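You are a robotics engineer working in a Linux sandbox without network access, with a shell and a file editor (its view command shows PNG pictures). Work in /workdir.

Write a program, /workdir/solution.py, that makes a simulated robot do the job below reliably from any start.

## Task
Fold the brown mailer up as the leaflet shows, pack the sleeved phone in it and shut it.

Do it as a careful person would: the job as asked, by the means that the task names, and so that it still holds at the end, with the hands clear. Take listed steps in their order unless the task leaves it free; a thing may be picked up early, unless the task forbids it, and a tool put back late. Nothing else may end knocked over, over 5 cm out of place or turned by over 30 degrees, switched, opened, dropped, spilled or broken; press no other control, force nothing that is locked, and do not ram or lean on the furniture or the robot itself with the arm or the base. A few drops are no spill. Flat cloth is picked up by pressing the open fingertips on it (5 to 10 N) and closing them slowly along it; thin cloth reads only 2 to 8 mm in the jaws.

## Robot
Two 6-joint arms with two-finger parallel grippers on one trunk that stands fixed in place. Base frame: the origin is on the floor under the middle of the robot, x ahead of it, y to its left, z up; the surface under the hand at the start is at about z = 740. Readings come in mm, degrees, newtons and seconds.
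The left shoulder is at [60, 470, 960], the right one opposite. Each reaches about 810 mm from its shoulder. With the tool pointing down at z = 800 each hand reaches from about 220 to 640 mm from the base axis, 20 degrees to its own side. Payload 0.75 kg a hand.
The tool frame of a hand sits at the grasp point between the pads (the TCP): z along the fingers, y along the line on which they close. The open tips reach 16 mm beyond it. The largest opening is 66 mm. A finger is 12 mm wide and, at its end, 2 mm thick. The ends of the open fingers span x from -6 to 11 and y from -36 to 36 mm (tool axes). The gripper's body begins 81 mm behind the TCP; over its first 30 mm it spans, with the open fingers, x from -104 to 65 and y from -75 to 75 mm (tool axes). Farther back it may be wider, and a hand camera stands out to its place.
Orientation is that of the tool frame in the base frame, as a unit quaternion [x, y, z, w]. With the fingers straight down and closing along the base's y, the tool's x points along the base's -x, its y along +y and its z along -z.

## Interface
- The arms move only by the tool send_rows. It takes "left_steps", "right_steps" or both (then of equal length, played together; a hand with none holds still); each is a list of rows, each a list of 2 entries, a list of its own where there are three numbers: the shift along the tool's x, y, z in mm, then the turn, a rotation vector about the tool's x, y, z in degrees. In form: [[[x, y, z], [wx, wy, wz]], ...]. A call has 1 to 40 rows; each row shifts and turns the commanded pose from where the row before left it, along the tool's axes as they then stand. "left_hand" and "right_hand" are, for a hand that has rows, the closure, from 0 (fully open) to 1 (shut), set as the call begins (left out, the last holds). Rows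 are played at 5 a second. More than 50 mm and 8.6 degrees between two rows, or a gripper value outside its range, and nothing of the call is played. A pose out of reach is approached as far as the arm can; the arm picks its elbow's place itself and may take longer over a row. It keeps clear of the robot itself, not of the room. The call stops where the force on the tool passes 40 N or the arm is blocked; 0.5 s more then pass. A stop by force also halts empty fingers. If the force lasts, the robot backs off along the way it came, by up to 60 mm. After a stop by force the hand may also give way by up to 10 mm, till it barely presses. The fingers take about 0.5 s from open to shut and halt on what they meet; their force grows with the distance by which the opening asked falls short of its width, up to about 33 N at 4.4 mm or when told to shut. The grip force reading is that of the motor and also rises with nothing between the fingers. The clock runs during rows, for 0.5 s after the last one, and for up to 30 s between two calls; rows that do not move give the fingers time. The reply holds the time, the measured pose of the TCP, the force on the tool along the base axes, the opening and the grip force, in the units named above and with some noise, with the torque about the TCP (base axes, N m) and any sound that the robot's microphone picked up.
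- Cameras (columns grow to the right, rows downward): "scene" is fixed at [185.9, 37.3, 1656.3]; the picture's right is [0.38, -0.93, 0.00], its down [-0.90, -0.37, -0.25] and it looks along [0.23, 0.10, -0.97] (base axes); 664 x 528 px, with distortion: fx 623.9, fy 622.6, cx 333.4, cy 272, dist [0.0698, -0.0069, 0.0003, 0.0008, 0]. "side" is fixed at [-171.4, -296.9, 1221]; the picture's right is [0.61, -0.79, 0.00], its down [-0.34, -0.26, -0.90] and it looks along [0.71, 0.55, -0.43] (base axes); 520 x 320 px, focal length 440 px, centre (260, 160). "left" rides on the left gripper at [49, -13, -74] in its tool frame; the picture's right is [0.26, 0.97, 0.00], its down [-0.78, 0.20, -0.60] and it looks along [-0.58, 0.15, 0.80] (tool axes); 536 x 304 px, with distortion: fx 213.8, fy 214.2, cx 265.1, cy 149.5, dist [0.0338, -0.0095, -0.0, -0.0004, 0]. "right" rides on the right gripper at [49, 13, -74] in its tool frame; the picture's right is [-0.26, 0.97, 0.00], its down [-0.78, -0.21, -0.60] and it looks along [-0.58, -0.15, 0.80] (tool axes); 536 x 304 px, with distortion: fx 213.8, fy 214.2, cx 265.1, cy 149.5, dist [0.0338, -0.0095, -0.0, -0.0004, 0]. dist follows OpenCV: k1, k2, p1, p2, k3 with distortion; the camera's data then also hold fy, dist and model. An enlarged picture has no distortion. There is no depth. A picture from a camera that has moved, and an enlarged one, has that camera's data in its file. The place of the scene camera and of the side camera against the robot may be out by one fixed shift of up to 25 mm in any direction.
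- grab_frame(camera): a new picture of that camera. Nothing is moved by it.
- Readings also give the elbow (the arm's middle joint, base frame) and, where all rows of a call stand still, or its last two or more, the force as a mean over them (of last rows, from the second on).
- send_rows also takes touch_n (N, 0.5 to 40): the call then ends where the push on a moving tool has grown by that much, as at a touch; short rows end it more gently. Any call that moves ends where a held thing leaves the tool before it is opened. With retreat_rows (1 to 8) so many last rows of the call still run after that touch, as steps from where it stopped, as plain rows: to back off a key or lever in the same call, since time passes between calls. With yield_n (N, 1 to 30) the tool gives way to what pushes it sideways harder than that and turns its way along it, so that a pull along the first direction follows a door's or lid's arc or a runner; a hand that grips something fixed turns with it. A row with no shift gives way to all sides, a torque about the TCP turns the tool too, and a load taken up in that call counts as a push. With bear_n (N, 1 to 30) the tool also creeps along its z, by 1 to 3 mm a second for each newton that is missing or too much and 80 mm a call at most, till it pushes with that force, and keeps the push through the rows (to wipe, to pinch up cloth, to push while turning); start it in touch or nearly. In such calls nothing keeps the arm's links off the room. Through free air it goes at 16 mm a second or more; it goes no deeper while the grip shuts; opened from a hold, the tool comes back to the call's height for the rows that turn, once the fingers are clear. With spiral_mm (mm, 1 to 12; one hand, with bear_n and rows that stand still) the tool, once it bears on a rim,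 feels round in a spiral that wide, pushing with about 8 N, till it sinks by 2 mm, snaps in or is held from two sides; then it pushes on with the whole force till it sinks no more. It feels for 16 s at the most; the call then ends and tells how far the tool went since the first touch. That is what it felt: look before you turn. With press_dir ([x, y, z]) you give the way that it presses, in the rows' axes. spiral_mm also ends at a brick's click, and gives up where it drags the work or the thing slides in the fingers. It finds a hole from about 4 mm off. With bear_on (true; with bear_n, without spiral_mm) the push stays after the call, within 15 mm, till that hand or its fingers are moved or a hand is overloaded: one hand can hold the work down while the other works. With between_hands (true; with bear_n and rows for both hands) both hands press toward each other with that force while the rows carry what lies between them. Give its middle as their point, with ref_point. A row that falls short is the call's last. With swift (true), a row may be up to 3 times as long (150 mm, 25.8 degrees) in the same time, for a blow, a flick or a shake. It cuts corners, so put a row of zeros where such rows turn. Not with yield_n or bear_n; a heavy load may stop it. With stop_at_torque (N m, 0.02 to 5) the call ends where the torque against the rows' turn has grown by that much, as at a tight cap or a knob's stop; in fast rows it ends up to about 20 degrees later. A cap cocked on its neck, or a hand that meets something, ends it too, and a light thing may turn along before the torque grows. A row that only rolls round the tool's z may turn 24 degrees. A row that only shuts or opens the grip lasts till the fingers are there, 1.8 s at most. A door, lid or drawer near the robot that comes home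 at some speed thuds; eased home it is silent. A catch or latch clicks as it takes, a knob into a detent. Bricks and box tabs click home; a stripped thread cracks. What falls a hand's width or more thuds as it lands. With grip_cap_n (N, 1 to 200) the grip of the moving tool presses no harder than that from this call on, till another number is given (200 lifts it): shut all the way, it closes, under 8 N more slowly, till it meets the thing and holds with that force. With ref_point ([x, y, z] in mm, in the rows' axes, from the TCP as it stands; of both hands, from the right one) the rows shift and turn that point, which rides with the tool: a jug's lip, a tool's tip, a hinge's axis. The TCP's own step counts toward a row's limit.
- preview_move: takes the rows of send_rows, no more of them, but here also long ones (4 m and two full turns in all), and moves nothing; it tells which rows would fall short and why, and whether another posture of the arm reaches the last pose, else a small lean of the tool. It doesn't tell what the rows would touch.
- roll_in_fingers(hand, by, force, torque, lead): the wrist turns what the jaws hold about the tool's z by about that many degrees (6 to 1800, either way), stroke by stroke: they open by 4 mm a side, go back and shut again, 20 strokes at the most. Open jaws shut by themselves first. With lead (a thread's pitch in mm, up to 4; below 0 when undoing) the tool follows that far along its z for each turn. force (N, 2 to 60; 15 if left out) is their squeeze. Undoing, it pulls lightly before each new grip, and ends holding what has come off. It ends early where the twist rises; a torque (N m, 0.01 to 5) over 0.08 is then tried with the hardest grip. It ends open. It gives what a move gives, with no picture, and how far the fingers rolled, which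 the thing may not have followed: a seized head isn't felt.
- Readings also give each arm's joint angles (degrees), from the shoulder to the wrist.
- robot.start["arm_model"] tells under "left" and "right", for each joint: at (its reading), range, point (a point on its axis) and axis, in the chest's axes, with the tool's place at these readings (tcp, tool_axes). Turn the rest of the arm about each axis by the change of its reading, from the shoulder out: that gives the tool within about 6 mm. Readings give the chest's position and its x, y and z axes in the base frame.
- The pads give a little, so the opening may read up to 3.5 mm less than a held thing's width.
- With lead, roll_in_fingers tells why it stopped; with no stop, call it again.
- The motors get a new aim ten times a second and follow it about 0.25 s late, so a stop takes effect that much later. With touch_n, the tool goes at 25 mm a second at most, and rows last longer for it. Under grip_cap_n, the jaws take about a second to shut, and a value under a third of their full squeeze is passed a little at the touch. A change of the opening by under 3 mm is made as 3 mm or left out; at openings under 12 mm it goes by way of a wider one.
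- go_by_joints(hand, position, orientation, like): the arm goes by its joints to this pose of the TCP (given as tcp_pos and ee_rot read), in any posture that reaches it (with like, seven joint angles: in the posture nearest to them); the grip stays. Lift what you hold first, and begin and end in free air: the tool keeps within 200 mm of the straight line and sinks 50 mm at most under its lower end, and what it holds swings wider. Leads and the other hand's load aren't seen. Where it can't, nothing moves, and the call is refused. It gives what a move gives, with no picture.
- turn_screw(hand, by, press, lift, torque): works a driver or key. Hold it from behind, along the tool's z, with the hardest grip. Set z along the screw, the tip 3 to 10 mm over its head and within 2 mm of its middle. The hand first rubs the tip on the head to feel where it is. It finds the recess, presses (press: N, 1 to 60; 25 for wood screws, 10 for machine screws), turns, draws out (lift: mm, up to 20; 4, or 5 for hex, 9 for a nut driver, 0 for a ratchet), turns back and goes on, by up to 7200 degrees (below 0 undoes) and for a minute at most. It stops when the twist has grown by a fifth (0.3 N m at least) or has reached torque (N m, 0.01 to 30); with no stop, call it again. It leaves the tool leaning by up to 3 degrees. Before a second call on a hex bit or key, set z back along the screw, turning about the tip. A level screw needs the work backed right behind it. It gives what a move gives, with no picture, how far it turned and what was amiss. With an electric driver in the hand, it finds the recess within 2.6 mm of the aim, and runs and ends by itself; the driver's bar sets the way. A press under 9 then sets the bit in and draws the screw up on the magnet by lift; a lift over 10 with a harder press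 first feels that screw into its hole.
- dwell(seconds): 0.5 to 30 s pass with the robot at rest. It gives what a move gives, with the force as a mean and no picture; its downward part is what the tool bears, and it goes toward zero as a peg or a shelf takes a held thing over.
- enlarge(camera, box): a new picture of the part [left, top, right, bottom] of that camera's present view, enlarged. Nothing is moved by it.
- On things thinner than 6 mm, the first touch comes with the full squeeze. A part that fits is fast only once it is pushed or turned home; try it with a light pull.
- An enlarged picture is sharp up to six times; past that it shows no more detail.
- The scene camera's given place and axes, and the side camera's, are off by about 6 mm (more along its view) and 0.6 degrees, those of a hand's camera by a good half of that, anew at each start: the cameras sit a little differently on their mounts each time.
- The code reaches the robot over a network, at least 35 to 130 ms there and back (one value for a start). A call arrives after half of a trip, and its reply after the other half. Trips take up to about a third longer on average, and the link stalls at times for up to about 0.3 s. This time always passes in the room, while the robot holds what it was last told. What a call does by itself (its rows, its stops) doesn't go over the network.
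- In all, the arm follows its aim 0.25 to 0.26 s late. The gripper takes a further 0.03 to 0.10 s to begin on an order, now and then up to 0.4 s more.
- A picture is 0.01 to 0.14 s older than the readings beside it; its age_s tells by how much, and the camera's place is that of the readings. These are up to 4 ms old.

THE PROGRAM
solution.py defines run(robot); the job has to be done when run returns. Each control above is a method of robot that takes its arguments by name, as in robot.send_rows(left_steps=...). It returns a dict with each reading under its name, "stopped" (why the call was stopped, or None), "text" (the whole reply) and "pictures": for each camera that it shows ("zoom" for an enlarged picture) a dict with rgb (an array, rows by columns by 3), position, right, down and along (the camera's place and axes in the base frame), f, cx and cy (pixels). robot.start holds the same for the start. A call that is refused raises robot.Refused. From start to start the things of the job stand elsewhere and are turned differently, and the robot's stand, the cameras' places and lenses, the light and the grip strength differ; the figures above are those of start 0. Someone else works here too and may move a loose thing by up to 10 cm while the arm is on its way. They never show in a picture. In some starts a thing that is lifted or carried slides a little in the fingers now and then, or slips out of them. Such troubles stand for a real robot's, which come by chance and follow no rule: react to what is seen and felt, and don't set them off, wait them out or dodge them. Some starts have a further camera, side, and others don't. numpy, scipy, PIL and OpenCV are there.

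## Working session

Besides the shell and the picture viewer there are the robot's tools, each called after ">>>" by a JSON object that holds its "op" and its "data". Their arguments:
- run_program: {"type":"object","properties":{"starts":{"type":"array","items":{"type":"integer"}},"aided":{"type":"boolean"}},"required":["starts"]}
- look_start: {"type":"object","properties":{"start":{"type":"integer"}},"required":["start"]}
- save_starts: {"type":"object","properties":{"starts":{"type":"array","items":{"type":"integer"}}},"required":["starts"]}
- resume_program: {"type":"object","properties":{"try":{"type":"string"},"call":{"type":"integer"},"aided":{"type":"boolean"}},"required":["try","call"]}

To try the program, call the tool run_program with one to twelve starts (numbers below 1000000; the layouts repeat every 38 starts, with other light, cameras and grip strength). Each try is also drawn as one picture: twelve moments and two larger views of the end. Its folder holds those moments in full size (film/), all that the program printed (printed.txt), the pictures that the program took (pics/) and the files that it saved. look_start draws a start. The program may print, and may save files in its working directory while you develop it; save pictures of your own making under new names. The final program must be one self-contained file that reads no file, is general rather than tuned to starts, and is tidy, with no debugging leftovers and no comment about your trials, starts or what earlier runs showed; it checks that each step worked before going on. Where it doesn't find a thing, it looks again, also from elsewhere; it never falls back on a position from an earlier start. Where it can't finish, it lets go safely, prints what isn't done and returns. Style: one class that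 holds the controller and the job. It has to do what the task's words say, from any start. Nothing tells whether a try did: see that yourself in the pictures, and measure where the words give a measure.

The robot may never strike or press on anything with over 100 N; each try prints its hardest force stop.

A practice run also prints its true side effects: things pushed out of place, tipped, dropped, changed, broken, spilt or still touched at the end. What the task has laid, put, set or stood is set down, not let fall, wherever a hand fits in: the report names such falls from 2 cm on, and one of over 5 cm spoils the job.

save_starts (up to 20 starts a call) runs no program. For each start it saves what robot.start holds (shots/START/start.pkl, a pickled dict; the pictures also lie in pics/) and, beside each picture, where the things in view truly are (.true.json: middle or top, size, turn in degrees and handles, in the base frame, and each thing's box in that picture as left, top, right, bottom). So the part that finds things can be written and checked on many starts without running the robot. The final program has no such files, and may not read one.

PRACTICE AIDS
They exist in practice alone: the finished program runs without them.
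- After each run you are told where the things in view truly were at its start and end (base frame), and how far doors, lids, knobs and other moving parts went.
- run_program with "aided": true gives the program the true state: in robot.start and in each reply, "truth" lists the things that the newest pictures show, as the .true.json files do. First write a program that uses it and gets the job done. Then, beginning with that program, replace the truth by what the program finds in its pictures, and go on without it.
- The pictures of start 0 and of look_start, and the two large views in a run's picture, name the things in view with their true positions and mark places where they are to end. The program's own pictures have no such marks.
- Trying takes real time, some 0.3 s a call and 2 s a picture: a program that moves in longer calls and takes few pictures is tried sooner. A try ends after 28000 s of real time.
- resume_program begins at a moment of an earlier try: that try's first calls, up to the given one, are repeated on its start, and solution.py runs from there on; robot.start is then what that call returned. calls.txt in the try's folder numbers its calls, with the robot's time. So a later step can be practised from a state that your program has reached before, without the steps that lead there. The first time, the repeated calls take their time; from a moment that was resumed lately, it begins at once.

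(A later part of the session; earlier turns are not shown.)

```bash
cd /workdir; cat src/e_ops.py
```

```text
    # ------------------------------------------------------------ handling the mailer

    def at(self, position, axes, point=TIP):
        """Tool pose from a position and axes in the mailer's frame."""
        return self.box @ place(position, axes, point)

    def along(self, vector):
        return self.box[:3, :3] @ np.asarray(vector, float)

    def hold(self, hand, x, y, axes, opening=OPEN, force=14, up=50, z=CARD):
        """Hold the card down with both fingertips."""
        corners = [np.array([u, v * (opening / 2 + 2), 16]) for u in (-2.5, 9.5) for v in (-1, 1)]
        low = min((axes @ corner)[2] for corner in corners)
        self.contact[hand] = np.mean([corner for corner in corners if (axes @ corner)[2] < low + .1], axis=0)
        target = self.at((x, y, z), axes, self.contact[hand])
        self.enter(hand, pose((0, 0, up)) @ target, opening)
        self.press(hand, target, force)

    def route(self, goal):
        """Poses that turn the mailer about its middle on its way to a goal, and keep it off the leaflet."""
        def overreach(box):
            x, _, z = apply(box, outline).T
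            return (x - .5 * (z - TABLE) - self.far + 12).max()

        outline, middle = np.vstack(mailer_solids(self.angle)), pose(BLANK_MIDDLE)
        allowed = max(0, overreach(self.box), overreach(goal))
        poses = [p @ inv(middle) for p in between(self.box @ middle, goal @ middle)]
        return [pose((-max(0, overreach(p) - allowed), 0, 0)) @ p for p in poses]

    def finger_track(self, hand, spot, route):
        """Tool poses that keep the fingertips on a spot of the mailer along a route, and the room they leave."""
        def track(lean, boxes):
            places = [(apply(box, spot), wrap(yaw_of(box) - yaw_of(route[len(route) // 2]))) for box in boxes]
            return [place(position, upright(hand, position, heading, lean)) for position, heading in places]

        probes = [route[i] for i in np.linspace(0, len(route) - 1, 4).astype(int)]
        room, lean = max(((min(12, self.room(hand, track(lean, probes))), lean) for lean in (8, 16, 26, 36)), key=lambda way: way[0])
        return (lambda: track(lean, route)), room

    def slide_blank(self, goal):
        """Drag the flat blank with both hands toward a goal, as far as one hold allows."""
        inside = cv2.erode(np.uint8(BLANK > 0), np.ones((57, 57), np.uint8), borderValue=0)
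        spots = [(x, y, CARD) for x in range(-168, 169, 28) for y in range(-84, 226, 28) if inside[2 * (y + BLANK_CORNER[1]), 2 * (x + BLANK_CORNER[0])]]
        whole, turn = self.route(goal), abs(wrap(yaw_of(goal) - yaw_of(self.box)))
        for part in np.array([1, .7, .4, .2]) * min(1, 75 / max(1, turn)):
            route = whole[:max(2, round(part * len(whole)))]
            middle = route[len(route) // 2]
            free = {hand: [spot for spot in spots if self.finger_track(hand, spot, route)[1] > 5] for hand in HANDS}
            pairs = [(apply(middle, left) - apply(middle, right), left, right) for left in free['left'] for right in free['right']]
            pairs = [(min(gap[1], 280) - .5 * abs(gap[0]), left, right) for gap, left, right in pairs if gap[1] > 200]
            if pairs:
                return self.drag(dict(zip(HANDS, max(pairs)[1:])), route)
        spots = [spot for spot in spots if self.finger_track('left', spot, whole)[1] > 5]
        if not spots:
            raise Trouble('the blank is out of reach')
        shifted = pose(apply(goal, BLANK_MIDDLE) - apply(self.box, BLANK_MIDDLE)) @ self.box
        self.drag({'left': min(spots, key=lambda spot: norm(spot - BLANK_MIDDLE))}, self.route(shifted))

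    def drag(self, spots, route, force=7, opening=12):
        """Press on the mailer at a spot for each hand, and slide it through the poses of a route."""
        tracks = {hand: self.finger_track(hand, spot, route)[0]() for hand, spot in spots.items()}
        for hand in spots:
            self.contact[hand] = TIP
            self.enter(hand, pose((0, 0, 30)) @ tracks[hand][0], opening, out=50, up=60)
            self.press(hand, tracks[hand][0], force)
        commands = {}
        for hand in spots:
            height = pose((0, 0, self.wanted(hand)[2, 3] - tracks[hand][0][2, 3]))
            poses = [height @ target for target in tracks[hand]]
            moves = np.diff([p[:3, 3] for p in poses], axis=0)
            forces = [force * (.6 * move / max(1, norm(move)) - (0, 0, 1)) for move in moves]
            path = [self.solve(hand, p) for p in poses[1:]]
            commands[hand] = self.commands(hand, path + path[-1:] * 3, forces + forces[-1:] * 2 + [(0, 0, -force)])
        self.send(commands)
        self.dbg('dragged', 'left'); self.dbg('dragged', 'right')
        for hand in spots:
            self.gate[hand] = pose((0, 50 * SIDE[hand], 90)) @ self.wanted(hand)
            self.leave(hand, up=25)

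    def flap_tool(self, crease, inward, roll):
        """For a flap on a crease: a function from (inward distance, height, dip, finger point) to a tool
        pose with the jaws across the crease, and the sign of the outer finger."""
        axis = np.array([cos(inward), sin(inward), 0])
        outer = -np.sign(aim(inward, 90, roll)[:, 1] @ axis)
        return (lambda a, z, dip, point: self.at(np.array([*crease, z]) + a * axis, aim(inward, dip, roll), point)), outer

    def pry(self, hand, crease, inward, roll, reach, angles):
        """Pinch a flat flap between its edge and a fingertip on its crease, and tip it up off the table."""
        tool, outer = self.flap_tool(crease, inward, roll)
        opening = reach + 7
        self.contact[hand] = inner = fingertip(-outer, opening)
        level = -math.degrees(CARD / opening)
        start = tool(1.5, CARD, 90 + level, inner)
        self.enter(hand, pose((0, 0, 30)) @ start, opening, out=60)
        self.press(hand, start, 16)
        self.dbg('pressed', hand)
        self.stay(hand, 7, force=self.along((3 * cos(inward), 3 * sin(inward), -20)), grip=reach - 12, grip_cap_n=10.5)
        self.dbg('pinched', hand)
        width = self.reply[hand + '_opening']
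        if width < reach - 8:
            raise Trouble('the fingers missed the edge of the flap')
        pivot = apply(self.wanted(hand), fingertip(-outer, width))
        tilt = lambda a: place(pivot, tool(0, 0, 90 + a, TIP)[:3, :3], fingertip(-outer, width))
        last = level
        for angle in angles:
            ahead = [a for a in steps(last, angle + level, 1) if self.room(hand, [tilt(a)]) > 1]
            if ahead and self.reply[hand + '_gripper_force'] > 3:
                self.follow(hand, [tilt(a) for a in ahead])
                self.dbg('lifted', hand)
                self.wait(5)
                last = ahead[-1]
        self.dbg('held', hand)
        self.follow(hand, [tilt(a) for a in steps(last, last / 2, 2)])
        self.goal[hand] = self.joints(hand)
        self.stay(hand, 3, force=(0, 0, -2))
        self.stay(hand, 3, force=(0, 0, 3), grip=opening, grip_cap_n=200)
        self.force[hand] = np.zeros(3)
        self.shift(hand, -40 * self.wanted(hand)[:3, 2], 10)
        self.leave(hand)

    def bend(self, hand, poses, forces, calls, **options):
        """Follow poses against a load, in several calls, and make up for the arm's give after each."""
        extra = np.zeros(3)
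        for part in np.array_split(np.arange(len(poses)), calls):
            self.follow(hand, [pose(extra) @ poses[i] for i in part], [forces[i] for i in part], **options)
            point = self.contact[hand]
            extra = np.clip(extra + .7 * (apply(poses[part[-1]], point) - apply(self.where(hand), point)), -10, 10)
            self.dbg('bend', hand)
        return extra

    def raise_flap(self, hand, crease, inward, axes, edge, first, last, force, opening=30, overlap=7, further=None):
        """Get a finger behind the edge of a flap and carry the flap round its crease."""
        way = np.array([cos(inward), sin(inward), 0])
        outer = -np.sign(axes[:, 1] @ (way + (0, 0, 1)))
        dip = math.degrees(math.atan2(-outer * axes[:, 1] @ way, -outer * axes[2, 1]))
        self.contact[hand] = point = fingertip(outer, opening)

        def at(angle):
            slope = max(angle, dip)
            a, z = edge(angle) - MID * np.array([sin(angle), cos(angle)])
            tip = min(overlap, (z - 4.5) / sin(dip))
            return self.at(np.array([*crease, z - tip * sin(slope)]) + (a + tip * cos(slope)) * way, axes, point)

        start, axis = at(first), self.along(way)
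        size = max(3, 250 / norm(edge(0)))
        self.enter(hand, pose(-40 * axis + (0, 0, 15 + overlap)) @ start, opening, out=30)
        self.glide(hand, pose(-40 * axis + (0, 0, 7)) @ start, 8)
        way_in = line(self.wanted(hand), start, 4, 1)
        self.bend(hand, way_in, [np.zeros(3)] * len(way_in), 3, touch_n=20)
        self.dbg('under', hand)
        angles = steps(first, last, size)
        forces = [force * min(1, (a - first) / 12) * (sin(a) * axis + (0, 0, cos(a))) for a in angles]
        extra = self.bend(hand, [at(a) for a in angles], forces, 4)
        self.follow(hand, [pose(extra) @ at(last)])
        self.dbg('there', hand)
        way_back = further() if further else []
        self.wait(12)
        self.dbg('held', hand)
        self.stay(hand, 3, force=(0, 0, 0))
        for target in way_back + [at(last)]:
            self.glide(hand, target, 8, 3)
        angles = steps(last, max(first, .5 * last), size)
        self.follow(hand, [at(a) for a in angles], [np.zeros(3)] * len(angles))
        self.shift(hand, -15 * axis + (0, 0, 10))
        self.dbg('off', hand)
        self.shift(hand, (0, 0, 15 + overlap))
        self.gate[hand] = pose((0, 60 * SIDE[hand], 60)) @ self.wanted(hand)
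        self.leave(hand)

    def carry(self, hand, spot, azimuth, route, squeeze=15, opening=30):
        """Take a thing by a wall, at a spot in its frame, and slide it through the poses of a route."""
        def tool(thing, heading, lean):
            position = apply(thing, spot)
            return place(position, upright(hand, position, yaw_of(thing) + heading, lean))

        heading, lean = max(((azimuth + turn, lean) for lean in (0, 6, 12) for turn in (0, 180)),
                            key=lambda way: min(12, self.room(hand, [tool(thing, *way) for thing in route])))
        self.enter(hand, pose((0, 0, 50)) @ tool(route[0], heading, lean), opening, out=60, up=50)
        self.glide(hand, tool(route[0], heading, lean), 10)
        self.stay(hand, 7, grip=0, grip_cap_n=squeeze)
        self.dbg('gripped', hand)
        self.follow(hand, [tool(thing, heading, lean) for thing in route])
        self.stay(hand, 4, grip=opening - 6, grip_cap_n=200)
        self.shift(hand, (0, 0, 50), 12)
        self.gate[hand] = pose((0, 80 * SIDE[hand], 50)) @ self.wanted(hand)
        self.leave(hand)

    def frame(self, name, **angles):
        """The frame of a panel, with some creases at other angles than they now have."""
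        return panel_frames(self.box, {**self.angle, **angles})[name]

    def push_round(self, hand, name, spot, axes, last, force, finger=0, opening=0):
        """Push a flap round its crease, past where it is to stand, and let it spring back."""
        def at(angle):
            return touching(self.frame(name, **{name: angle}), spot, self.box[:3, :3] @ axes(angle), finger, opening)

        first = self.angle[name]
        start = at(first - 17)
        self.contact[hand] = fingertip(finger, opening)
        self.enter(hand, pose(-45 * start[:3, 2]) @ start, opening, out=60, up=50)
        self.glide(hand, start, 10)
        angles = steps(first - 17, last, 6)
        forces = [force * np.clip((a - first) / 30, 0, 1) * self.frame(name, **{name: a})[:3, 2] for a in angles]
        extra = self.bend(hand, [at(a) for a in angles], forces, 4)
        self.follow(hand, [pose(extra) @ at(last)])
        self.wait(10)
        self.dbg('held', hand)
        angles = steps(last, .47 * last, 6)
        self.follow(hand, [at(a) for a in angles], [np.zeros(3)] * len(angles))
        self.shift(hand, -45 * self.wanted(hand)[:3, 2])
        self.dbg('off', hand)
        self.gate[hand] = pose((0, 60 * SIDE[hand], 50)) @ self.wanted(hand)
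        self.leave(hand)

    def fold_front_ear(self, hand):
        """Straddle the ear and push it low down, so that the wall is not tipped in and the ear does not dig in."""
        s = -SIDE[hand]
        axes = lambda a: leaning(s * np.interp(a, (10, 80), (0, 8)), np.interp(a, (50, 120), (-6, 0)),
                                 -90 - s * np.interp(a, (10, 80), (90, 0)))
        self.push_round(hand, f'{hand} front ear', (s * 128, -65, 0), axes, 147, 2, s, 24)

    def fold_back_ear(self, hand):
        s = -SIDE[hand]
        axes = lambda a: leaning(s * 44, np.interp(a, (100, 150), (0, -10)), -90)
        self.push_round(hand, f'{hand} back ear', (s * 128, 70, 0), axes, 148, 2)

    def lid_edge(self, back):
        return span((45, 104.5, 39), (back, self.angle['lid'], self.angle['tuck']))

    def raise_back(self, hand, force):
        """Carry the back wall over by the edge of the lid, then bear on the wall itself."""
        axes = aim(-5, 58)

        def bear():
            stops = [touching(self.frame(name, back=136), (-10, y, 0), self.box[:3, :3] @ axes) for name, y in (('lid', 170), ('back', 93))]
            for stop in stops:
                way = line(self.wanted(hand), stop, 6, 1)
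                self.bend(hand, way, [np.array([0, 0, -2.])] * len(way), 3)
            self.goal[hand] = self.joints(hand)
            self.stay(hand, 5, force=force * self.along((0, -.35, -.94)))
            self.dbg('borne', hand)
            return stops[::-1]

        self.raise_flap(hand, (-10, 54), -90, axes, self.lid_edge, self.angle['back'], 134, 1.5, 0, 22, bear)

    def raise_side(self, hand):
        """Carry a side flap up against the ears and over, and set its top crease under the back of a finger."""
        s = -SIDE[hand]
        _, top, inner = loose = [self.angle[f'{hand} {name}'] for name in ('outer', 'top', 'inner')]
        shapes = np.array([loose, (90, top + 8, inner + 6), (90, max(60, top + 9), max(45, inner + 7))])
        totals = shapes.sum(1)
        edge = lambda total: span((45, 6.9, 42.2), [np.interp(total, totals, crease) for crease in shapes.T])
        axes = lambda lean: leaning(s * lean, 0, -90 + s * 10)

        def bear():
            self.contact[hand] = point = np.array([3.5, -np.sign(axes(52)[2, 1]) * 25.4, -6])
            way = line(self.wanted(hand), self.at((s * 86.5, -14, 49), axes(52), point), 3, 2)
            self.bend(hand, way, [self.along((-s * 2, 0, -8))] * len(way), 2)
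            self.goal[hand] = self.joints(hand)
            self.stay(hand, 5, force=self.along((-s * 4, 0, -23)))
            self.dbg('borne', hand)
            return []

        self.raise_flap(hand, (s * 93.2, -14), 90 + s * 90, axes(42), edge, totals[0], totals[2], 3.5, overlap=16, further=bear)

    def roll_over(self, hand):
        """Roll the top of a side flap over the ears, pinch the double wall and push its tabs home."""
        s = -SIDE[hand]
        inward = self.along((-s, 0, 0))
        inner = np.sign(leaning(0, 0, -90)[0, 1] * -s)
        loose = [self.angle[f'{hand} {name}'] for name in ('outer', 'top', 'inner')]
        first = sum(loose)

        def touch(total):
            shape = [np.interp(total, (first, 205, 270), (a, b, 90)) for a, b in zip(loose, (90, 80, 35))]
            a, z = span((45, 6.9, np.interp(total, (215, 245), (24, 36))), shape) - MID * np.array([sin(total), cos(total)])
            return np.array([s * (93.2 - a), -8, z])

        def at(total, lean, opening):
            return self.at(touch(total), leaning(s * lean, -7, -90), fingertip(inner, opening))

        start = at(first, 22, 48)
        self.contact[hand] = fingertip(inner, 48)
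        self.enter(hand, pose(-22 * inward + (0, 0, 30)) @ start, 48, out=30, up=40)
        self.glide(hand, pose(-22 * inward) @ start, 8)
        self.glide(hand, start, 6)
        angles = steps(first, 205, 6)
        push = lambda a: 4 * min(1, (a - first) / 70) * (sin(a) * inward + (0, 0, cos(a)))
        self.bend(hand, [at(a, 22, 48) for a in angles], [push(a) for a in angles], 3)
        for total, lean, down in ((205, 20, 4), (218, 16, 4), (232, 10, 4), (245, 3, 3)):
            opening = (94.6 - abs(touch(total)[0])) / cos(lean)
            self.force[hand] = np.array([0., 0, -down])
            self.glide(hand, at(total, lean, opening), 3, 2, grip=opening + 2)
            self.dbg(f'roll {total}', hand)
        self.contact[hand] = TIP
        self.force[hand] = np.array([0., 0, -2])
        self.glide(hand, self.at((s * 90.5, -8, 15), leaning(-s * 2, -7, -90)), 2, 1, grip=0, grip_cap_n=16)
        for squeeze in (16, 20, 25, 32):
            self.stay(hand, 7, grip=0, grip_cap_n=squeeze)
            self.dbg('pinched', hand)
            if self.reply[hand + '_opening'] < 11:
                break
        self.stay(hand, 20, force=(0, 0, -20))
        self.dbg('pulled', hand)
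        self.goal[hand] = self.joints(hand)
        self.stay(hand, 4, force=(0, 0, 0), grip=26, grip_cap_n=200)
        self.dbg('opened', hand)
        self.force[hand] = np.zeros(3)
        self.shift(hand, (0, 0, 55), 12)

    def seat_tabs(self, hand):
        """Press along the top of a double wall till both of its tabs have clicked."""
        s = -SIDE[hand]
        for y in (-2, 16, -26):
            top = self.at((s * 87.5, y, 49.5), leaning(s * 14, -10 - .3 * max(y, 0), -90))
            self.glide(hand, pose((0, 0, 15)) @ top, grip=0)
            self.press(hand, top, 14)
            self.stay(hand, 6, force=(0, 0, -26))
            self.dbg('pressed', hand)
            self.stay(hand, 3, force=(0, 0, 0))
            self.shift(hand, (0, 0, 18), 12)
            if self.clicks >= 2:
                break
        self.gate[hand] = pose((0, 80 * SIDE[hand], 60)) @ top
        self.leave(hand)
```

```bash
cd /workdir; cat src/f_lid.py src/g_job.py src/z_tail.py
```

```text
    # ------------------------------------------------------------ packing and shutting

    def pack(self, hand, phone):
        """Take the phone by its long sides and lay it in the mailer."""
        s = -SIDE[hand]
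        grips = [place(apply(phone, (0, 0, -2)), aim(yaw_of(phone) + turn, 90)) for turn in (90, -90)]
        grip = max(grips, key=lambda target: self.room(hand, [target]))
        self.contact[hand] = TIP
        self.enter(hand, pose((0, 0, 40)) @ grip, OPEN, out=0, up=60)
        way_down = line(self.wanted(hand), grip, 5, 1)
        self.bend(hand, way_down, [np.zeros(3)] * len(way_down), 3, touch_n=20)
        self.stay(hand, 7, grip=0, grip_cap_n=20)
        self.dbg('gripped', hand)
        if not 49 < self.reply[hand + '_opening'] < 62:
            raise Trouble('the fingers missed the phone')
        self.force[hand] = np.array([0, 0, 2.])
        self.shift(hand, (0, 0, 28), 8, loaded=True)
        self.dbg('lifted', hand)
        at = lambda x, y, z: self.at((x, y, z), leaning(0, -13, 90 + s * 90))
        for stop in (at(s * 190, -22, 44), at(s * 190, -22, 77), at(0, -19, 77), at(0, -17, 56)):
            self.glide(hand, stop, 16, 5, loaded=True)
            if self.reply[hand + '_opening'] < 45:
                raise Trouble('the phone slipped out of the fingers')
        way_down = line(self.wanted(hand), at(0, 2, 20), 4, 1)
        self.bend(hand, way_down, [self.force[hand]] * len(way_down), 3, loaded=True)
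        self.dbg('down', hand)
        self.stay(hand, 3, force=(0, 0, -3), loaded=True)
        self.dbg('set', hand)
        self.stay(hand, 4, force=(0, 0, 0), grip=OPEN, grip_cap_n=200)
        self.dbg('open', hand)
        self.glide(hand, at(0, 0, 36), 5)
        self.glide(hand, at(0, -22, 66), 8)
        self.glide(hand, at(s * 200, -30, 100))
        self.gate[hand] = None
        self.leave(hand)

    def clamp_lid(self, hand):
        """Hold the upright lid by its top and bear down on it, so that the mailer cannot turn."""
        s, lid = -SIDE[hand], self.frame('lid')
        axes = lid[:3, :3] @ rot(-90) @ leaning(s * 35, 0, 90 + s * 90)
        target = place(apply(lid, (-s * 8, 200, MID)), axes)
        self.contact[hand] = TIP
        self.enter(hand, pose(-60 * axes[:, 2]) @ target, 40, out=60, up=30)
        self.glide(hand, target, 10)
        self.stay(hand, 5, grip=0)
        self.goal[hand] = self.joints(hand)
        self.stay(hand, force=(0, 0, -14))

    def unclamp(self, hand):
        self.stay(hand, 3, force=(0, 0, 0))
        self.stay(hand, 4, grip=40)
        self.shift(hand, -60 * self.wanted(hand)[:3, 2], 15)
        self.leave(hand)

    def fold_wing(self, hand):
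        s = -SIDE[hand]
        axes = lambda a: leaning(s * 52, np.interp(a, (0, 90, 160), (12, 0, -12)), -90)
        self.push_round(hand, f'{hand} wing', (s * 109, 168, 0), axes, 158, 4)

    def bend_tuck(self, hand, last):
        """Press the edge of the tuck flap forward and down while the lid stands upright."""
        s, first, lid = -SIDE[hand], self.angle['tuck'], self.angle['lid']
        axes = self.box[:3, :3] @ aim(90 + s * 90, 20, s * 90)
        under = -np.sign(axes[2, 1])
        self.contact[hand] = point = np.array([0, under * 19.6, -24])

        def at(angle):
            frame = self.frame('tuck', lid=np.interp(angle, (first, 20, 50, 100), (lid, 13, 10, 0)), tuck=angle)
            return place(apply(frame, (s * 54, 242.5, MID)) + (0, 0, MID), axes, point)

        self.enter(hand, pose((0, 0, 25)) @ at(first), 0, out=60, up=30)
        self.glide(hand, pose((0, 0, 3)) @ at(first), 6)
        angles = np.r_[steps(first, 20, 2), steps(20, last, 4)]
        extra = self.bend(hand, [at(a) for a in angles], [np.array([0, 0, -4.])] * len(angles), 5)
        self.follow(hand, [pose(extra) @ at(last)])
        self.wait(10)
        self.dbg('held', hand)
        angles = steps(last, .5 * last, 6)
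        self.follow(hand, [at(a) for a in angles], [np.zeros(3)] * len(angles))
        self.shift(hand, (0, 0, 25))
        self.dbg('off', hand)
        self.leave(hand)

    def lower_lid(self, hand):
        """Bring the lid well down, with its corner between the fingertips."""
        s, first, opening = -SIDE[hand], self.angle['lid'], 18
        heading = 90 + s * 90
        self.contact[hand] = point = fingertip(-np.sign(aim(heading, 90)[1, 1]), opening)

        def at(lid):
            axes = leaning(s * 16, np.interp(lid, (30, 64), (0, -6)), heading)
            return place(apply(self.frame('tuck', lid=lid), (0, 214.5, 2)), self.box[:3, :3] @ axes, point)

        self.enter(hand, pose((0, 0, 30)) @ at(first), opening, out=60, up=20)
        self.press(hand, at(first), 8)
        angles = steps(first, 64, 3)
        forces = [self.along((0, -np.interp(a, (10, 35), (2.5, 0)), -np.interp(a, (10, 45), (8, 3)))) for a in angles]
        self.bend(hand, [at(a) for a in angles], forces, 5)
        self.wait(10)
        self.dbg('held', hand)
        angles = steps(64, 32, 4)
        self.follow(hand, [at(a) for a in angles], [np.zeros(3)] * len(angles))
        self.shift(hand, (0, 0, 25))
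        self.leave(hand)

    def hold_hinge(self, hand):
        """Bear on the lowered lid next to its hinge."""
        s = -SIDE[hand]
        lid = max(48, self.angle['lid'])
        x, y, z = apply(inv(self.box) @ self.frame('lid', lid=lid), (s * 34, np.interp(self.angle['lid'], (40, 53), (107, 103.5)), 0))
        self.hold(hand, x, y, leaning(s * 47, 0, 90 + s * 90), 0, 5, z=z)
        self.stay(hand, force=self.along((0, -4, -16)))
        self.dbg('backed', hand)

    def tuck_in(self, hand):
        """Straddle the corner of the lid: one finger pushes the tuck flap in, the other the lid down."""
        s, other = -SIDE[hand], OTHER[hand]
        lid, tuck, opening = self.angle['lid'], self.angle['tuck'], 40
        if lid > 66:
            raise Trouble('the lid is too low for its flap to swing in')
        heading = 90 + s * 90
        front = -np.sign(aim(heading, 90)[1, 1])
        axes = lambda lid: self.box[:3, :3] @ leaning(s * 10, -np.interp(lid, (64, 76, 90), (14, 23, 25)), heading)

        def lead(*stages):
            poses, forces = [], []
            for start, end in zip(np.array(stages), np.array(stages[1:])):
                for t in steps(0, 1, 1 / (abs(end - start) / (3, 5)).max()):
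                    a, b = start + (end - start) * t
                    frame = self.frame('tuck', lid=a, tuck=b)
                    poses.append(place(apply(frame, (0, 228.5, -.5)), axes(a), fingertip(front, opening)))
                    forces.append(max(0, b - tuck) * .13 * frame[:3, 2] - (0, 0, 2 * (a > 60)))
            return poses, forces

        poses, forces = lead((lid, tuck - 25), (lid, tuck), (max(lid, 54), tuck + 8))
        self.contact[hand] = fingertip(front, opening)
        self.enter(hand, pose((0, 0, 25)) @ poses[0], opening, out=60, up=30)
        self.glide(hand, poses[0], 8)
        self.bend(hand, poses, forces, 2)
        self.bend(hand, *lead((max(lid, 54), tuck + 8), (max(lid, 59), 90), (63, 107), (72, 105), (76, 100)), 6)
        self.contact[hand] = fingertip(-front, opening)
        on_lid = lambda a, y: place(apply(self.frame('lid', lid=a), (0, y, 0)), axes(a), self.contact[hand])
        poses = [on_lid(76, y) for y in (171, 175, 179, 183)] + [on_lid(a, 183) for a in steps(76, 92, 2)]
        self.bend(hand, poses, [np.array([0, 0, -3.])] * len(poses), 3)
        self.goal[hand] = self.joints(hand)
        self.stay(hand, force=(0, 0, -10))
        self.dbg('pressed', hand)
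        self.leave(other, up=20)
        self.wait(10)
        self.dbg('shut', hand)
        self.leave(hand, up=40)

    # ------------------------------------------------------------ the job

    def attempt(self, what, done, step, look, tries=4):
        """Repeat a step, and look at its result, till it has worked."""
        for number in range(tries):
            if done():
                return
            self.note('STEP', what, number)
            try:
                step(number)
            except (Trouble, self.robot.Refused) as trouble:
                print(f'{what}: {trouble}')
                self.withdraw()
            look()
        if not done():
            raise Trouble(f'could not {what}')

    def fold(self, what, creases, least, step, dragged=()):
        """Bend some creases till their angles add up to enough; others may be dragged along."""
        self.attempt(what, lambda: sum(self.angle[name] for name in creases) >= least, step, lambda: self.look(*creases, *dragged))

    def carry_tray(self, goal, avoid):
        """Slide the tray by a side of its rim that is well away from some points."""
        def merit(grip):
            spot = apply(self.tray, grip[0])
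            return min(norm(avoid[:, :2] - spot[:2], axis=1).min(), 40) + grip[1] / 6 - .05 * spot[1]

        grips = [((x * 63, y * 93, 5.5), 90 * abs(x)) for x, y in ((1, 0), (-1, 0), (0, 1), (0, -1))]
        self.carry('right', *max(grips, key=merit), between(self.tray, goal), 30, 24)

    def park_tray(self):
        """Slide the tray aside, out of the way of the flaps."""
        def goal():
            width = apply(self.tray, TRAY)[:, 1].max() - self.tray[1, 3]
            return on_table(np.clip(self.tray[0, 3], 360, 400), min(self.tray[1, 3], -222 - width), yaw_of(self.tray))

        def step(_):
            self.find_phone()
            if not self.tray_moved:
                self.tray_place = self.tray
            edge = [(x, y, 0) for x in (-28, 0, 28) for y in np.linspace(-63, 63, 9)]
            self.carry_tray(goal(), np.vstack([apply(self.phone, edge), apply(self.box, RIM_POINT)]))
            self.tray_moved = True

        self.find_tray()
        self.tray_place = self.tray
        self.attempt('slide the tray aside', lambda: near(self.tray, goal(), 14, 14), step, self.find_tray)

    def lay_blank(self):
        """Slide the flat blank to the middle, with its lid to the left."""
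        goal = on_table(np.clip(self.far - 205, 315, 345), 18, 0)
        self.attempt('lay the blank ready', lambda: near(self.box, goal, 12, 4), lambda _: self.slide_blank(goal), self.find_blank, 8)

    def station(self, x, y, mm=14, degrees=5):
        """Bring the mailer, by its front wall, to a place where its lid points away from the robot."""
        goal = on_table(min(x, self.far - self.depth()), y, -90)

        def step(_):
            hand = 'right' if wrap(yaw_of(self.box) + 90) > 30 or y < self.box[1, 3] - 20 else 'left'
            if self.angle['lid'] > 25:
                self.drag({hand: (-SIDE[hand] * 91, -20, 48) for hand in HANDS}, self.route(goal), 9, 0)
            else:
                self.carry(hand, apply(inv(self.box) @ self.frame('front'), (-SIDE[hand] * 30, -78, MID)), 0, self.route(goal))
            self.box = goal
        self.attempt('move the mailer', lambda: near(self.box, goal, mm, degrees), step, self.look, 4)

    def depth(self):
        return 192 if self.angle['back'] < 60 else 130

    def raise_walls(self):
        def pry_front(number):
            self.pry('right', (-45, -54), 90, 90, 45, (23, 29, 35))

        def pry_tuck(number):
            self.pry('left', (0, 203.5), -90, -90, 39, (23, 29, 35))

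        def front(number):
            self.hold('left', 0, 0, aim(-90, 45))
            self.raise_flap('right', (-25, -54), 90, aim(90, 48, 90), lambda a: span((45,), (a,)), self.angle['front'], 145, 6.2)
            self.leave('left', 20)

        def back_half(number):
            self.hold('right', 0, 8, aim(90, 55))
            self.raise_flap('left', (0, 54), -90, aim(-90, 48, -90), self.lid_edge, self.angle['back'], 90, 1.6, overlap=20)
            self.leave('right', 20)

        def back(number):
            self.station(318, 70, 12, 4)
            self.hold('right', 118, -6, aim(180, 43), 18)
            self.raise_back('left', 17 + 3 * number)
            self.leave('right', 10)

        self.fold('lift the front wall', ['front'], 8, pry_front)
        self.fold('lift the tuck flap', ['tuck'], 8, pry_tuck)
        self.fold('raise the front wall', ['front'], 78, front, ['left front ear', 'right front ear'])
        self.fold('lift the back wall', ['back'], 30, back_half)
        self.fold('raise the back wall', ['back'], 83, back, ['left back ear', 'right back ear'])

    def fold_ears(self):
        for hand in HANDS[::-1]:
            s, other = -SIDE[hand], OTHER[hand]
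            for end, push in (('back', self.fold_back_ear), ('front', self.fold_front_ear)):
                def step(number):
                    self.station(368, 15, 16, 6)
                    self.hold(other, -s * 112, 0, aim(90 - s * 90, 45), 40)
                    push(hand)
                    self.leave(other, 10)
                self.fold(f'fold the {hand} {end} ear', [f'{hand} {end} ear'], 72, step)

    def fold_sides(self):
        for hand in HANDS[::-1]:
            s, other = -SIDE[hand], OTHER[hand]
            names = [f'{hand} {part}' for part in ('outer', 'top', 'inner')]

            def lift(number):
                self.station(350, 20 + s * 20)
                self.pry(hand, (s * 145.1, -8), 90 + s * 90, -s * 90, 42.2, (23, 30, 37))

            def hold():
                self.station(350, 20 + s * 20, 20, 6)
                self.hold(other, -s * 32, -8, leaning(-s * 22, -5, -90), 0)

            def stand(number):
                hold()
                self.raise_side(hand)
                self.leave(other, 10)

            def roll(number):
                hold()
                if self.angle[names[0]] < 80:
                    self.clicks = 0
                    self.roll_over(hand)
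                else:
                    self.enter(hand, self.at((s * 87.5, 0, 70), leaning(s * 14, -10, -90)), 0)
                self.seat_tabs(hand)
                self.leave(other, 10)

            self.fold(f'lift the {hand} side flap', names, 8, lift)
            self.fold(f'raise the {hand} side wall', names, 85, stand)
            self.attempt(f'latch the {hand} side wall', lambda: self.angle[names[0]] >= 80 and self.clicks >= 2, roll, lambda: self.look(*names))
            self.angle.update(dict.fromkeys(names + [f'{hand} front ear', f'{hand} back ear'], 90))
            self.fixed.update(names + [f'{hand} front ear', f'{hand} back ear'])

    def pack_phone(self):
        def step(number):
            self.station(365, -5)
            self.measure_phone()
            self.pack('right', self.phone @ pose((0, 0, 16)))

        def look():
            self.look()
            self.find_phone()

        self.find_phone()
        self.attempt('pack the phone', lambda: (abs(apply(inv(self.box), self.phone[:3, 3])[:2]) < (30, 28)).all(), step, look, 4)

    def shut_lid(self):
        for hand in HANDS:
            def step(number):
                self.station(365, 0, 25, 8)
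                self.clamp_lid(OTHER[hand])
                self.fold_wing(hand)
                self.unclamp(OTHER[hand])
            self.fold(f'bend the {hand} wing', [f'{hand} wing'], 65, step)
        self.fold('bend the tuck flap', ['tuck'], 42, lambda number: self.bend_tuck('right', 100))

        def lower(number):
            self.station(366, -8, 14, 6)
            self.lower_lid('right')

        def shut(number):
            self.station(366, -8, 30, 12)
            self.hold_hinge('left')
            self.look('lid')
            self.tuck_in('right')

        self.fold('lower the lid', ['lid'], 28, lower)
        self.fold('shut the lid', ['lid'], 86, shut, ['tuck'])

    def return_tray(self):
        """Slide the mailer out of the tray's place, and the tray back."""
        clear = apply(self.tray_place, TRAY)[:, 1].max() + 140
        goal = on_table(self.box[0, 3], clear + 15, yaw_of(self.box))

        def step(_):
            self.drag({'left': (0, 0, 47)}, between(self.box, goal), 10)
            self.box = goal

        self.attempt('slide the mailer aside', lambda: self.box[1, 3] > clear, step, self.look)
        self.find_tray()
        home = lambda: self.tray_place @ pose(turn=rot(z=180 * round((yaw_of(self.tray) - yaw_of(self.tray_place)) / 180)))
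        self.attempt('slide the tray back', lambda: near(self.tray, home(), 14, 14),
                     lambda _: self.carry_tray(home(), self.box[None, :3, 3]), self.find_tray)

    def prepare(self):
        for hand in sorted(HANDS, key=lambda hand: -SIDE[hand] * self.where(hand)[1, 3]):
            self.jump(hand, self.rest_pose(hand))
        self.survey()
        self.find_leaflet()
        self.park_tray()
        self.find_blank()
        self.lay_blank()
        self.survey()

    def run(self):
        try:
            for stage in (self.prepare, self.raise_walls, self.fold_ears, self.fold_sides, self.pack_phone, self.shut_lid, self.return_tray):
                stage()
                self.dump(stage.__name__)
        except (Trouble, self.robot.Refused) as trouble:
            self.withdraw()
            print(f'The job is not done: {trouble}')


def run(robot):
    MailerJob(robot).run()
```

```bash
cd /workdir; cat dev/dj.py dev/dry.py dev/t4.py dev/lk.py dev/ed.py; cat solution.py
```

```text
"""dev wrapper round the assembled job"""
import glob,json,pickle,numpy as np
src=''.join(open(f).read() for f in sorted(glob.glob('/workdir/src/[a-y]_*.py'))); open('/workdir/dev/job.py','w').write(src)
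from job import *
np.set_printoptions(precision=1,suppress=True,linewidth=220)
NM={'front wall':'front','back wall':'back','lid':'lid','tuck flap':'tuck'}
for h in HANDS: NM.update({f'{h} {a}':f'{h} {b}' for a,b in {'outer wall':'outer','wall top':'top','inner wall':'inner','front ear':'front ear','back ear':'back ear','lid wing':'wing'}.items()})
SH=lambda n:''.join(w[0].upper() if w in HANDS else w[0]+'e' if w in('front','back') and 'ear' in n else '' if w=='ear' else w for w in n.split())
def fit_truth(T):
    A=[];B=[]
    if 'brown mailer' not in T: return None
    A.append((0,0)); B.append(T['brown mailer']['centre'][:2]); y0=T['brown mailer']['yaw']
    for k,p in (('front wall',(0,-54)),('back wall',(0,54)),('left outer wall',(-93.2,0)),('right outer wall',(93.2,0))):
        if 'brown mailer '+k in T: A.append(p); B.append(T['brown mailer '+k]['pivot'][:2])
    A=np.c_[np.array(A,float),np.zeros(len(A))]; B=np.array(B)
    x=least_squares(lambda x:np.r_[(apply(on_table(*x),A)[:,:2]-B).ravel(),x[2]-y0],[*B[0],y0]).x
    return on_table(*x)
class Spy:
    def __init__(s,r): s.r=r; s.n=0
    def __getattr__(s,n):
        f=getattr(s.r,n)
        if not callable(f) or n=='Refused': return f
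        def g(**k):
            s.n+=1; r=f(**k)
            if 'out of reach' in r.get('text',''): print('SHORT',[l[:300] for l in r['text'].split('\n') if 'reach' in l])
            if r.get('stopped'): print('STOP',r['stopped'][:70])
            if r.get("heard"): print("HEARD",r["heard"])
            return r
        return g
class Dev(MailerJob):
    quiet=False; eps=1.2; tags=()
    def truth(s,*cams):
        T={}
        for c in cams:
            for t in s.robot.grab_frame(camera=c).get('truth',[]): T[t['name']]=t
        return T,{NM[k[13:]]:t['now'] for k,t in T.items() if k[13:] in NM}
    def dbg(s,tag,hand=None,cams=None):
        if s.quiet is True: return
        loud=s.quiet!=2 or tag in s.tags
        T,a=({},{}) if not loud else s.truth(*(cams or ([hand] if hand else ['scene']))); m=T.get('brown mailer',{}); o=''
        if hand:
            Mi=inv(s.box); w=s.reply[hand+'_opening']; c=s.contact[hand]; c=np.array([c[0],np.sign(c[1])*w/2,c[2]])
            o=f"pt {apply(Mi@s.where(hand),c)} err {apply(Mi@s.where(hand),TIP)-apply(Mi@s.wanted(hand),TIP)} w {w} g {s.reply[hand+'_gripper_force']} F {s.reply[hand+'_ft_force']@s.box[:3,:3]} oF {s.reply[OTHER[hand]+'_ft_force']@s.box[:3,:3]}"
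        last=getattr(s,'_a',{}); (print if loud else s.trace)(tag,o,{SH(k):v for k,v in a.items() if abs(v-last.get(k,0))>s.eps},*([m['centre'],m['yaw'],m['tilt']] if m else [])); s._a={**last,**{k:v for k,v in a.items() if abs(v-last.get(k,0))>s.eps}}
    def trace(s,*a): print(s.robot.n,*a,file=open('trace.txt','a'))
    def __init__(s,robot): super().__init__(Spy(robot)); s.robot.n=0
    def play(s,h,path,*a,**k):
        super().play(h,path,*a,**k)
        if not isinstance(s.robot.r,type): open('log.txt','a').write(' '.join(f'{v:.3f}' for v in np.r_[SIDE[h],s.goal[h],s.heading[h],s.force[h],s.joints(h)-s.goal[h],s.reply[h+'_ft_force'],getattr(s,'bias',{h:np.zeros(6)})[h]])+'\n')
    def note(s,*a):
        if a[0]=='STEP': s.trace(*a)
        if a[0]!='shot' or a[2]<.45: print(*[round(float(v),2) if isinstance(v,(float,np.floating)) else v for v in a])
    def take(s,n,r,k):
        v=super().take(n,r,k); s.__dict__.setdefault('T',{}).update({t['name']:t for t in r.get('truth',[])}); s.__dict__.setdefault('P',{})[n]=(r['pictures'][k],v.frame); return v
    def look(s,*creases):
        s.T={}; P=s.P={}; old=(s.box,dict(s.angle)); s.nlook=getattr(s,'nlook',0)+1
        try: super().look(*creases)
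        finally:
            a={NM[k[13:]]:t['now'] for k,t in s.T.items() if k[13:] in NM}; b=fit_truth(s.T)
            if b is not None: b=getattr(s,'gauge',np.eye(4))@b
            pickle.dump(dict(pics=P,old=old,creases=creases,box=s.box if b is None else b,angle={**s.angle,**a},fresh=list(a),T=s.T),open(f'look{s.nlook:02}.pk','wb'))
            print(f'LOOK{s.nlook} {s.share:.2f}',s.box[:2,3].round(),round(yaw_of(s.box),1),'' if b is None else f'e{apply(inv(b),s.box[:3,3])[:2]} {wrap(yaw_of(s.box)-yaw_of(b)):.1f}',
              ' '.join(f"{SH(k)} {v:.0f}"+(f'/{a[k]:.0f}' if k in a else '') for k,v in s.angle.items() if k in creases or abs(v-old[1][k])>3 or abs(v-a.get(k,v))>5))
    def check_still(s):
        try: super().check_still()
        finally:
            if s.still>10: print('still',s.still)
    def measure_phone(s):
        s.T={}; super().measure_phone(); t=s.T.get('sleeved phone')
        print('PHONE',s.phone[:2,3],round(yaw_of(s.phone)%180),t and (apply(s.gauge,t['centre'])[:2],t['yaw']%180))
    def adjust(s,scene):
        super().adjust(scene); b=fit_truth(getattr(s,'T',{}))
        if b is not None: s.gauge=s.box@inv(b); print('GAUGE',s.box[:2,3]-b[:2,3],round(yaw_of(s.gauge),2))
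    def dump(s,name='state'):
        pickle.dump({a:v for a,v in s.__dict__.items() if a not in('robot','reply','P','overview')}|{'ncall':s.robot.n+1},open(name+'.pkl','wb')); s.robot.dwell(seconds=.5); print('DUMP',name,s.robot.n)
    def load(s,run,name='state',call=0):
        s.__dict__.update(pickle.load(open(glob.glob(f'/workdir/runs/{run}*/{name}.pkl')[0],'rb')))
        s.robot.n=int(call) if call else 0
        s.quiet=False; s.robot.start=pickle.load(open('/workdir/shots/0/start.pkl','rb'))
        s.robot.start['pictures']['scene']=json.load(open(glob.glob(f'/workdir/runs/{run}*/pics/000_scene.json')[0])) if 'scene0' not in s.__dict__ else s.scene0
        s.scene0=s.robot.start['pictures']['scene']; s.view('scene')
    def snap(s,hand,name,box=(150,60,390,240)):
        cv2.imwrite(name+'.png',s.robot.enlarge(camera=hand,box=list(box))['pictures']['zoom']['rgb'][...,::-1])
    def tipsnap(s,hand,point,half=16):
        pic=s.robot.start['pictures'][hand]; x,y,d=apply(inv(s.mount[hand]),point); m=np.array([pic['cx'],pic['cy']])+pic['f']*np.array([x,y])/d; h=pic['f']*half/d*np.array([1,.75])
        im=s.robot.enlarge(camera=hand,box=np.r_[m-h,m+h].astype(int).tolist())['pictures']['zoom']['rgb'][...,::-1]
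        s.__dict__.setdefault('ims',[]).append(cv2.resize(im,(400,300),interpolation=cv2.INTER_AREA))
    def sheet(s,name='sheet',n=4):
        ims=s.ims+[s.ims[0]*0]*(-len(s.ims)%n); cv2.imwrite(name+'.png',np.vstack([np.hstack(ims[i:i+n]) for i in range(0,len(ims),n)])); s.ims=[]
    def stages(s,*names):
        try:
            for n in names: getattr(s,n)(); s.dump(n)
        except (Trouble,s.robot.Refused) as t: print('NOT DONE',t); s.dump('fail')
    ALL=('prepare','raise_walls','fold_ears','fold_sides','pack_phone','shut_lid','return_tray')
    def main(s,first='prepare',tags=()):
        import sys,time
        s.quiet=2; s.tags=tags; t=time.time(); sys.stdout=open('out.txt','w',buffering=1)
        try: s.stages(*s.ALL[s.ALL.index(first):])
        finally:
            sys.stdout=sys.__stdout__; L=open('out.txt').read().split('\n')
            print([l for l in L if l.startswith('NOT') or l.startswith('STEP') and l[-1]!='0'],round(time.time()-t))
"""offline dry run: reach and clearances"""
from dj import *
from scipy.spatial import cKDTree
def _loft(secs,step):
    P=[]
    for (s0,*a),(s1,*b) in zip(secs,secs[1:]):
        for t in np.linspace(0,1,max(2,int((s1-s0)/step)+1)):
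            x0,x1,y0,y1=np.array(a)*(1-t)+np.array(b)*t; z=16-(s0+(s1-s0)*t)
            xs=np.linspace(x0,x1,max(2,int((x1-x0)/step)+1)); ys=np.linspace(y0,y1,max(2,int((y1-y0)/step)+1))
            P+=[(x,y,z) for i,x in enumerate(xs) for j,y in enumerate(ys) if t in(0,1) or i in(0,len(xs)-1) or j in(0,len(ys)-1)]
    return np.array(P)
FING=_loft([(0,-2.5,9.5,0,2),(52,-20,17,3.2,25),(80,-30,22,5,31),(97,-30,25,5,31)],4)
def _body(g):
    return np.vstack([_loft(s,9) for s in ([(97,-35,25,-75,75),(125,-35,25,-75,75)],[(125,-30,30,-30,30),(216,-30,30,-30,30)],[(105,-104,-60,-23,23),(160,-104,-60,-23,23)],
      [(130,-60,-30,-15,15),(170,-60,-30,-15,15)],[(90,42,65,-13*g-12,-13*g+12),(115,25,65,-13*g-12,-13*g+12)])])
BODY={h:_body(SIDE[h]) for h in HANDS}
def fingers(w): return np.vstack([FING+[0,w/2,0],(FING+[0,w/2,0])*[1,-1,1]])
def poly_dist(P,o):
    a=np.array(o,float); b=np.roll(a,-1,0); e=b-a; keep=(e*e).sum(1)>1e-9; a=a[keep]; e=e[keep]; b=b[keep]
    d=P[:,None,:2]-a; t=np.clip((d*e).sum(2)/(e*e).sum(1),0,1); r=np.linalg.norm(d-t[...,None]*e,axis=2).min(1)
    y=P[:,None,1]; ins=(((a[:,1]>y)!=(b[:,1]>y))&(d[...,0]<e[:,0]*d[...,1]/np.where(e[:,1]==0,1e-9,e[:,1]))).sum(1)%2==1
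    return np.hypot(np.where(ins,0,r),np.maximum(0,abs(P[:,2]-1.4)-1.4))
def panels_dist(P,F,skip=(),far=30):
    best=(far,'')
    for n,(_,_,_,o) in PANELS.items():
        if n in skip: continue
        L=apply(inv(F[n]),P); o=np.array(o); m=(abs(L[:,2])<best[0]+3)&(L[:,:2]>o.min(0)-best[0]).all(1)&(L[:,:2]<o.max(0)+best[0]).all(1)
        if m.any():
            d=poly_dist(L[m],o).min()
            if d<best[0]: best=(d,n)
    return best
def cloud(h,M,w):
    f=fingers(w); b=apply(M,BODY[h])
    try:
        q=joints_for(h,M); F=links(h,q); arm=np.linspace(F[2][:3,3],F[4][:3,3],16); b=np.vstack([b,arm-[0,0,25],arm+[0,25,0],arm-[0,25,0]])
    except Trouble: q=None
    return apply(M,f[f[:,2]<10]),b,q
def report(h,M,w,box,ang,skip=()):
    F=panel_frames(box,ang); f,b,q=cloud(h,M,w); A=np.vstack([f,b])
    flat=tuple(n for n in PANELS if F[n][2,2]>.999 and abs(F[n][2,3]-TABLE)<2)
    slab=np.hypot(np.maximum(0,A[:,0]-170),np.maximum(0,np.maximum(A[:,2]-833,785-A[:,2]))).min()
    return dict(f=panels_dist(f,F,tuple(skip)+flat),b=panels_dist(b,F),tab=b[:,2].min()-740,slab=slab,q=q,xmax=A[:,0].max())
def apart(Ml,wl,Mr,wr):
    a=np.vstack(cloud('left',Ml,wl)[:2]); b=np.vstack(cloud('right',Mr,wr)[:2]); return cKDTree(a).query(b,distance_upper_bound=99)[0].min().clip(0,99)
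def show(r): return f"fing {r['f'][0]:.0f} {SH(r['f'][1])} body {r['b'][0]:.0f} {SH(r['b'][1])} tab {r['tab']:.0f} slab {r['slab']:.0f} xmax {r['xmax']:.0f} q {None if r['q'] is None else np.round(r['q']).astype(int).tolist()}"
class Dry(Dev):
    skip=(); quiet=True; every=2
    def __init__(s,box,angle={}):
        s._g={h:joints_for(h,s.rest_pose(h)) for h in HANDS}; s.goal={}
        class R: Refused=KeyError; start={h+'_opening':66 for h in HANDS}
        super().__init__(R); s.box=box; s.angle.update(angle); s.worst={}; s.rows=0
    def read_pose(s,h): return tool_pose(h,s.goal.get(h,s._g[h]))
    def commands(s,h,path,forces=None):
        o=OTHER[h]
        for q in list(path)[::-s.every]:
            M=tool_pose(h,q); r=report(h,M,s.opening[h],s.box,s.angle,s.skip)
            for k,v in (('fing',r['f']),('body',r['b']),('tab',(r['tab'],'')),('slab',(r['slab'],'')),('-x',(-r['xmax'],'')),('lee',(leeway(q),f'j{1+np.argmin(np.minimum(q-JOINT_RANGE[:,0],JOINT_RANGE[:,1]-q))}')),
                ('hands',(apart(*((M,s.opening[h],s.wanted(o),s.opening[o]) if h=='left' else (s.wanted(o),s.opening[o],M,s.opening[h]))),''))):
                if k not in s.worst or v[0]<s.worst[k][0]: s.worst[k]=(v[0],h[0]+':'+SH(v[1]))
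        s.rows+=len(path); return super().commands(h,path,forces)
    def send(s,c,**k):
        for h in HANDS: s.reply[h+'_opening']=s.opening[h]+(10 if k.get('grip_cap_n',200)<200 else 0) if getattr(s,'what','')!='pack the phone' else 55; s.reply[h+'_gripper_force']=8
    def jump(s,h,M): s.goal[h]=s.solve(h,M)
    def check_still(s): pass
    def look(s,*a): pass
    def wait(s,t): s.rows+=5*t
    def dbg(s,tag,*a,**k): s.mark(tag)
    def mark(s,tag=''):
        if s.worst: print(f'{tag:10}',' | '.join(f'{k} {v:.0f} {n}' for k,(v,n) in s.worst.items()),f'| t {s.rows/5:.0f}')
        s.worst={}
"""dry run of the whole job after prepare, with random outcomes"""
from dry import *
import sys,collections
class D(Dry):
    every=4
    def __init__(s,rng,far):
        s.rng=rng; U=rng.uniform
        super().__init__(on_table(np.clip(far-205,315,345)+U(-9,9),18+U(-9,9),U(-4,4))); s.far=far
        s.tray_place=on_table(U(300,450),U(-250,0),U(0,180)); s.tray=s.phone=on_table(U(360,400),U(-350,-300),yaw_of(s.tray_place))
    def dbg(s,*a,**k): pass
    def note(s,*a): pass
    def find_tray(s): pass
    def find_phone(s): pass
    def measure_phone(s): s.view_down(s.phone[:2,3],170)
    def view(s,n): pass
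    def withdraw(s): raise SystemError
    def attempt(s,what,done,step,look,tries=3):
        if done(): return
        s.what=what; U=s.rng.uniform
        try: step(0)
        except Trouble as t:
            import traceback; FAIL[what+': '+str(t)+' @'+'/'.join(f.name for f in traceback.extract_tb(t.__traceback__)[1:4])].append((round(s.far),*s.box[:2,3].round(),round(yaw_of(s.box))))
            for h in HANDS: s.gate[h]=None; s.jump(h,s.rest_pose(h)); s.opening[h]=66
        A=s.angle; h='left' if 'left' in what else 'right'
        if what=='lift the front wall': A['front']=U(8,18)
        if what=='lift the tuck flap': A['tuck']=U(8,18)
        if what=='raise the front wall': A['front']=U(83,92); A['left front ear']=A['right front ear']=U(-24,0)
        if what=='lift the back wall': A['back']=U(36,54); A['lid']=U(0,3)
        if what=='raise the back wall': A['back']=U(83,90); A['lid']=U(0,10)
        if what.endswith(' ear'): A[what[9:]]=U(74,90)
        if 'side flap' in what: A[h+' inner']=U(9,20)
        if what.endswith('side wall') and 'raise' in what: A[h+' outer']=U(36,46); A[h+' top']=U(45,55); A[h+' inner']=U(14,24)
        if 'latch' in what: A[h+' outer']=A[h+' top']=A[h+' inner']=90; A['front']=U(84,90); A['back']=U(82,90)
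        if 'wing' in what: A[h+' wing']=U(80,95)
        if what=='bend the tuck flap': A['tuck']=U(44,60)
        if what=='lower the lid': A['lid']=U(34,48)
        if what=='shut the lid': A['lid']=90; A['tuck']=90
        if what=='pack the phone': s.phone=s.box
        if what not in('move the mailer',): s.box=s.box@pose((U(-3,3),U(-3,3),0),rot(z=U(-1.5,1.5)))
        W=WORST[what]
        for k,v in s.worst.items():
            if k not in W or v[0]<W[k][0]: W[k]=v
        s.worst={}; TIME[what]=s.rows/5; s.rows=0
    def carry(s,h,spot,az,route,*a):
        super().carry(h,spot,az,route,*a); U=s.rng.uniform
        if a: s.tray=route[-1]
        else: s.box=route[-1]@pose((U(-8,8),U(-8,8),0),rot(z=U(-4,4)))
    def drag(s,spots,route,*a): super().drag(spots,route,*a); s.box=route[-1]
FAIL=collections.defaultdict(list); WORST=collections.defaultdict(dict); TIME={}
if len(sys.argv)>2: D.commands=MailerJob.commands
for i in range(int(sys.argv[1])):
    rng=np.random.default_rng(i); j=D(rng,[512,724,560,620][i%4])
    for st in (j.raise_walls,j.fold_ears,j.fold_sides,j.pack_phone,j.shut_lid,j.return_tray): st()
for w,W in WORST.items(): print(f'{w:32}',' | '.join(f'{k} {v:.0f} {n}' for k,(v,n) in W.items() if k not in('fing',)),f't {TIME[w]:.0f}')
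for k,v in FAIL.items(): print(len(v),k,np.array(v[:4]).astype(int).tolist())
from dj import *
def load(k):
    d=pickle.load(open(glob.glob(f'/workdir/runs/{k[:3]}*/look{k[4:]}.pk')[0],'rb'))
    d['views']=[make_view(*d['pics'][n]) for n in ('scene','left','right') if n in d['pics']]
    return d
def tile(d,box=None,ang=None,cams=None,size=(480,384),draw=True,kinds=False):
    out=[]; box=d['box'] if box is None else box; ang=ang or d['angle']
    for i,(v,n) in enumerate(zip(d['views'],d['pics'])):
        fr=v.frame if cams is None else cams[i]
        im=np.clip(v.rgb,0,255).astype(np.uint8)[...,::-1]
        if kinds: im=np.array([(90,90,90),(90,150,90),(40,90,160),(230,230,230),(200,100,0),(200,150,255),(0,0,255),(0,255,255),(255,0,255)],np.uint8)[v.kinds]
        P=np.vstack(mailer_solids(ang)); px=project(v,apply(box,P),fr); px=px[px[:,0]>-999]; lo,hi=px.min(0),px.max(0); c=(lo+hi)/2; sc=min(size[0]/(hi-lo)[0],size[1]/(hi-lo)[1])/1.15
        M=np.array([[sc,0,size[0]/2-sc*c[0]],[0,sc,size[1]/2-sc*c[1]]]); im=cv2.warpAffine(im,M,size,flags=cv2.INTER_AREA)
        if draw:
            _,_,p,_,inner=contour(v,fr,frame_stack(box,ang))
            for q,k in zip(p@M[:,:2].T+M[:,2],inner): cv2.circle(im,tuple(np.int32(q*16+8)),12,(255,255,0) if k else (0,0,255),-1,cv2.LINE_AA,4)
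        out.append(im)
    return np.hstack(out)
if __name__=='__main__':
    import sys
    ks=[a for a in sys.argv[1:] if a!='k']; cv2.imwrite('/tmp/o.png',np.vstack([tile(load(k),kinds='k' in sys.argv) for k in ks]))
    print([v.rgb.shape for v in load(ks[0])['views']])
def sub(p,*pairs):
    p='/workdir/'+p; t=open(p).read()
    for a,b in pairs:
        assert a in t,(p,a)
        t=t.replace(a,b)
    open(p,'w').write(t)
def cut(p,start,end,new):
    p='/workdir/'+p; t=open(p).read(); a=t.index(start); b=t.index(end,a) if end else len(t)
    open(p,'w').write(t[:a]+new+t[b:])
import sys; sys.path.insert(0,'/workdir/dev')
from dj import *
def run(robot):
    Dev(robot).main(tags=('backed',))
```

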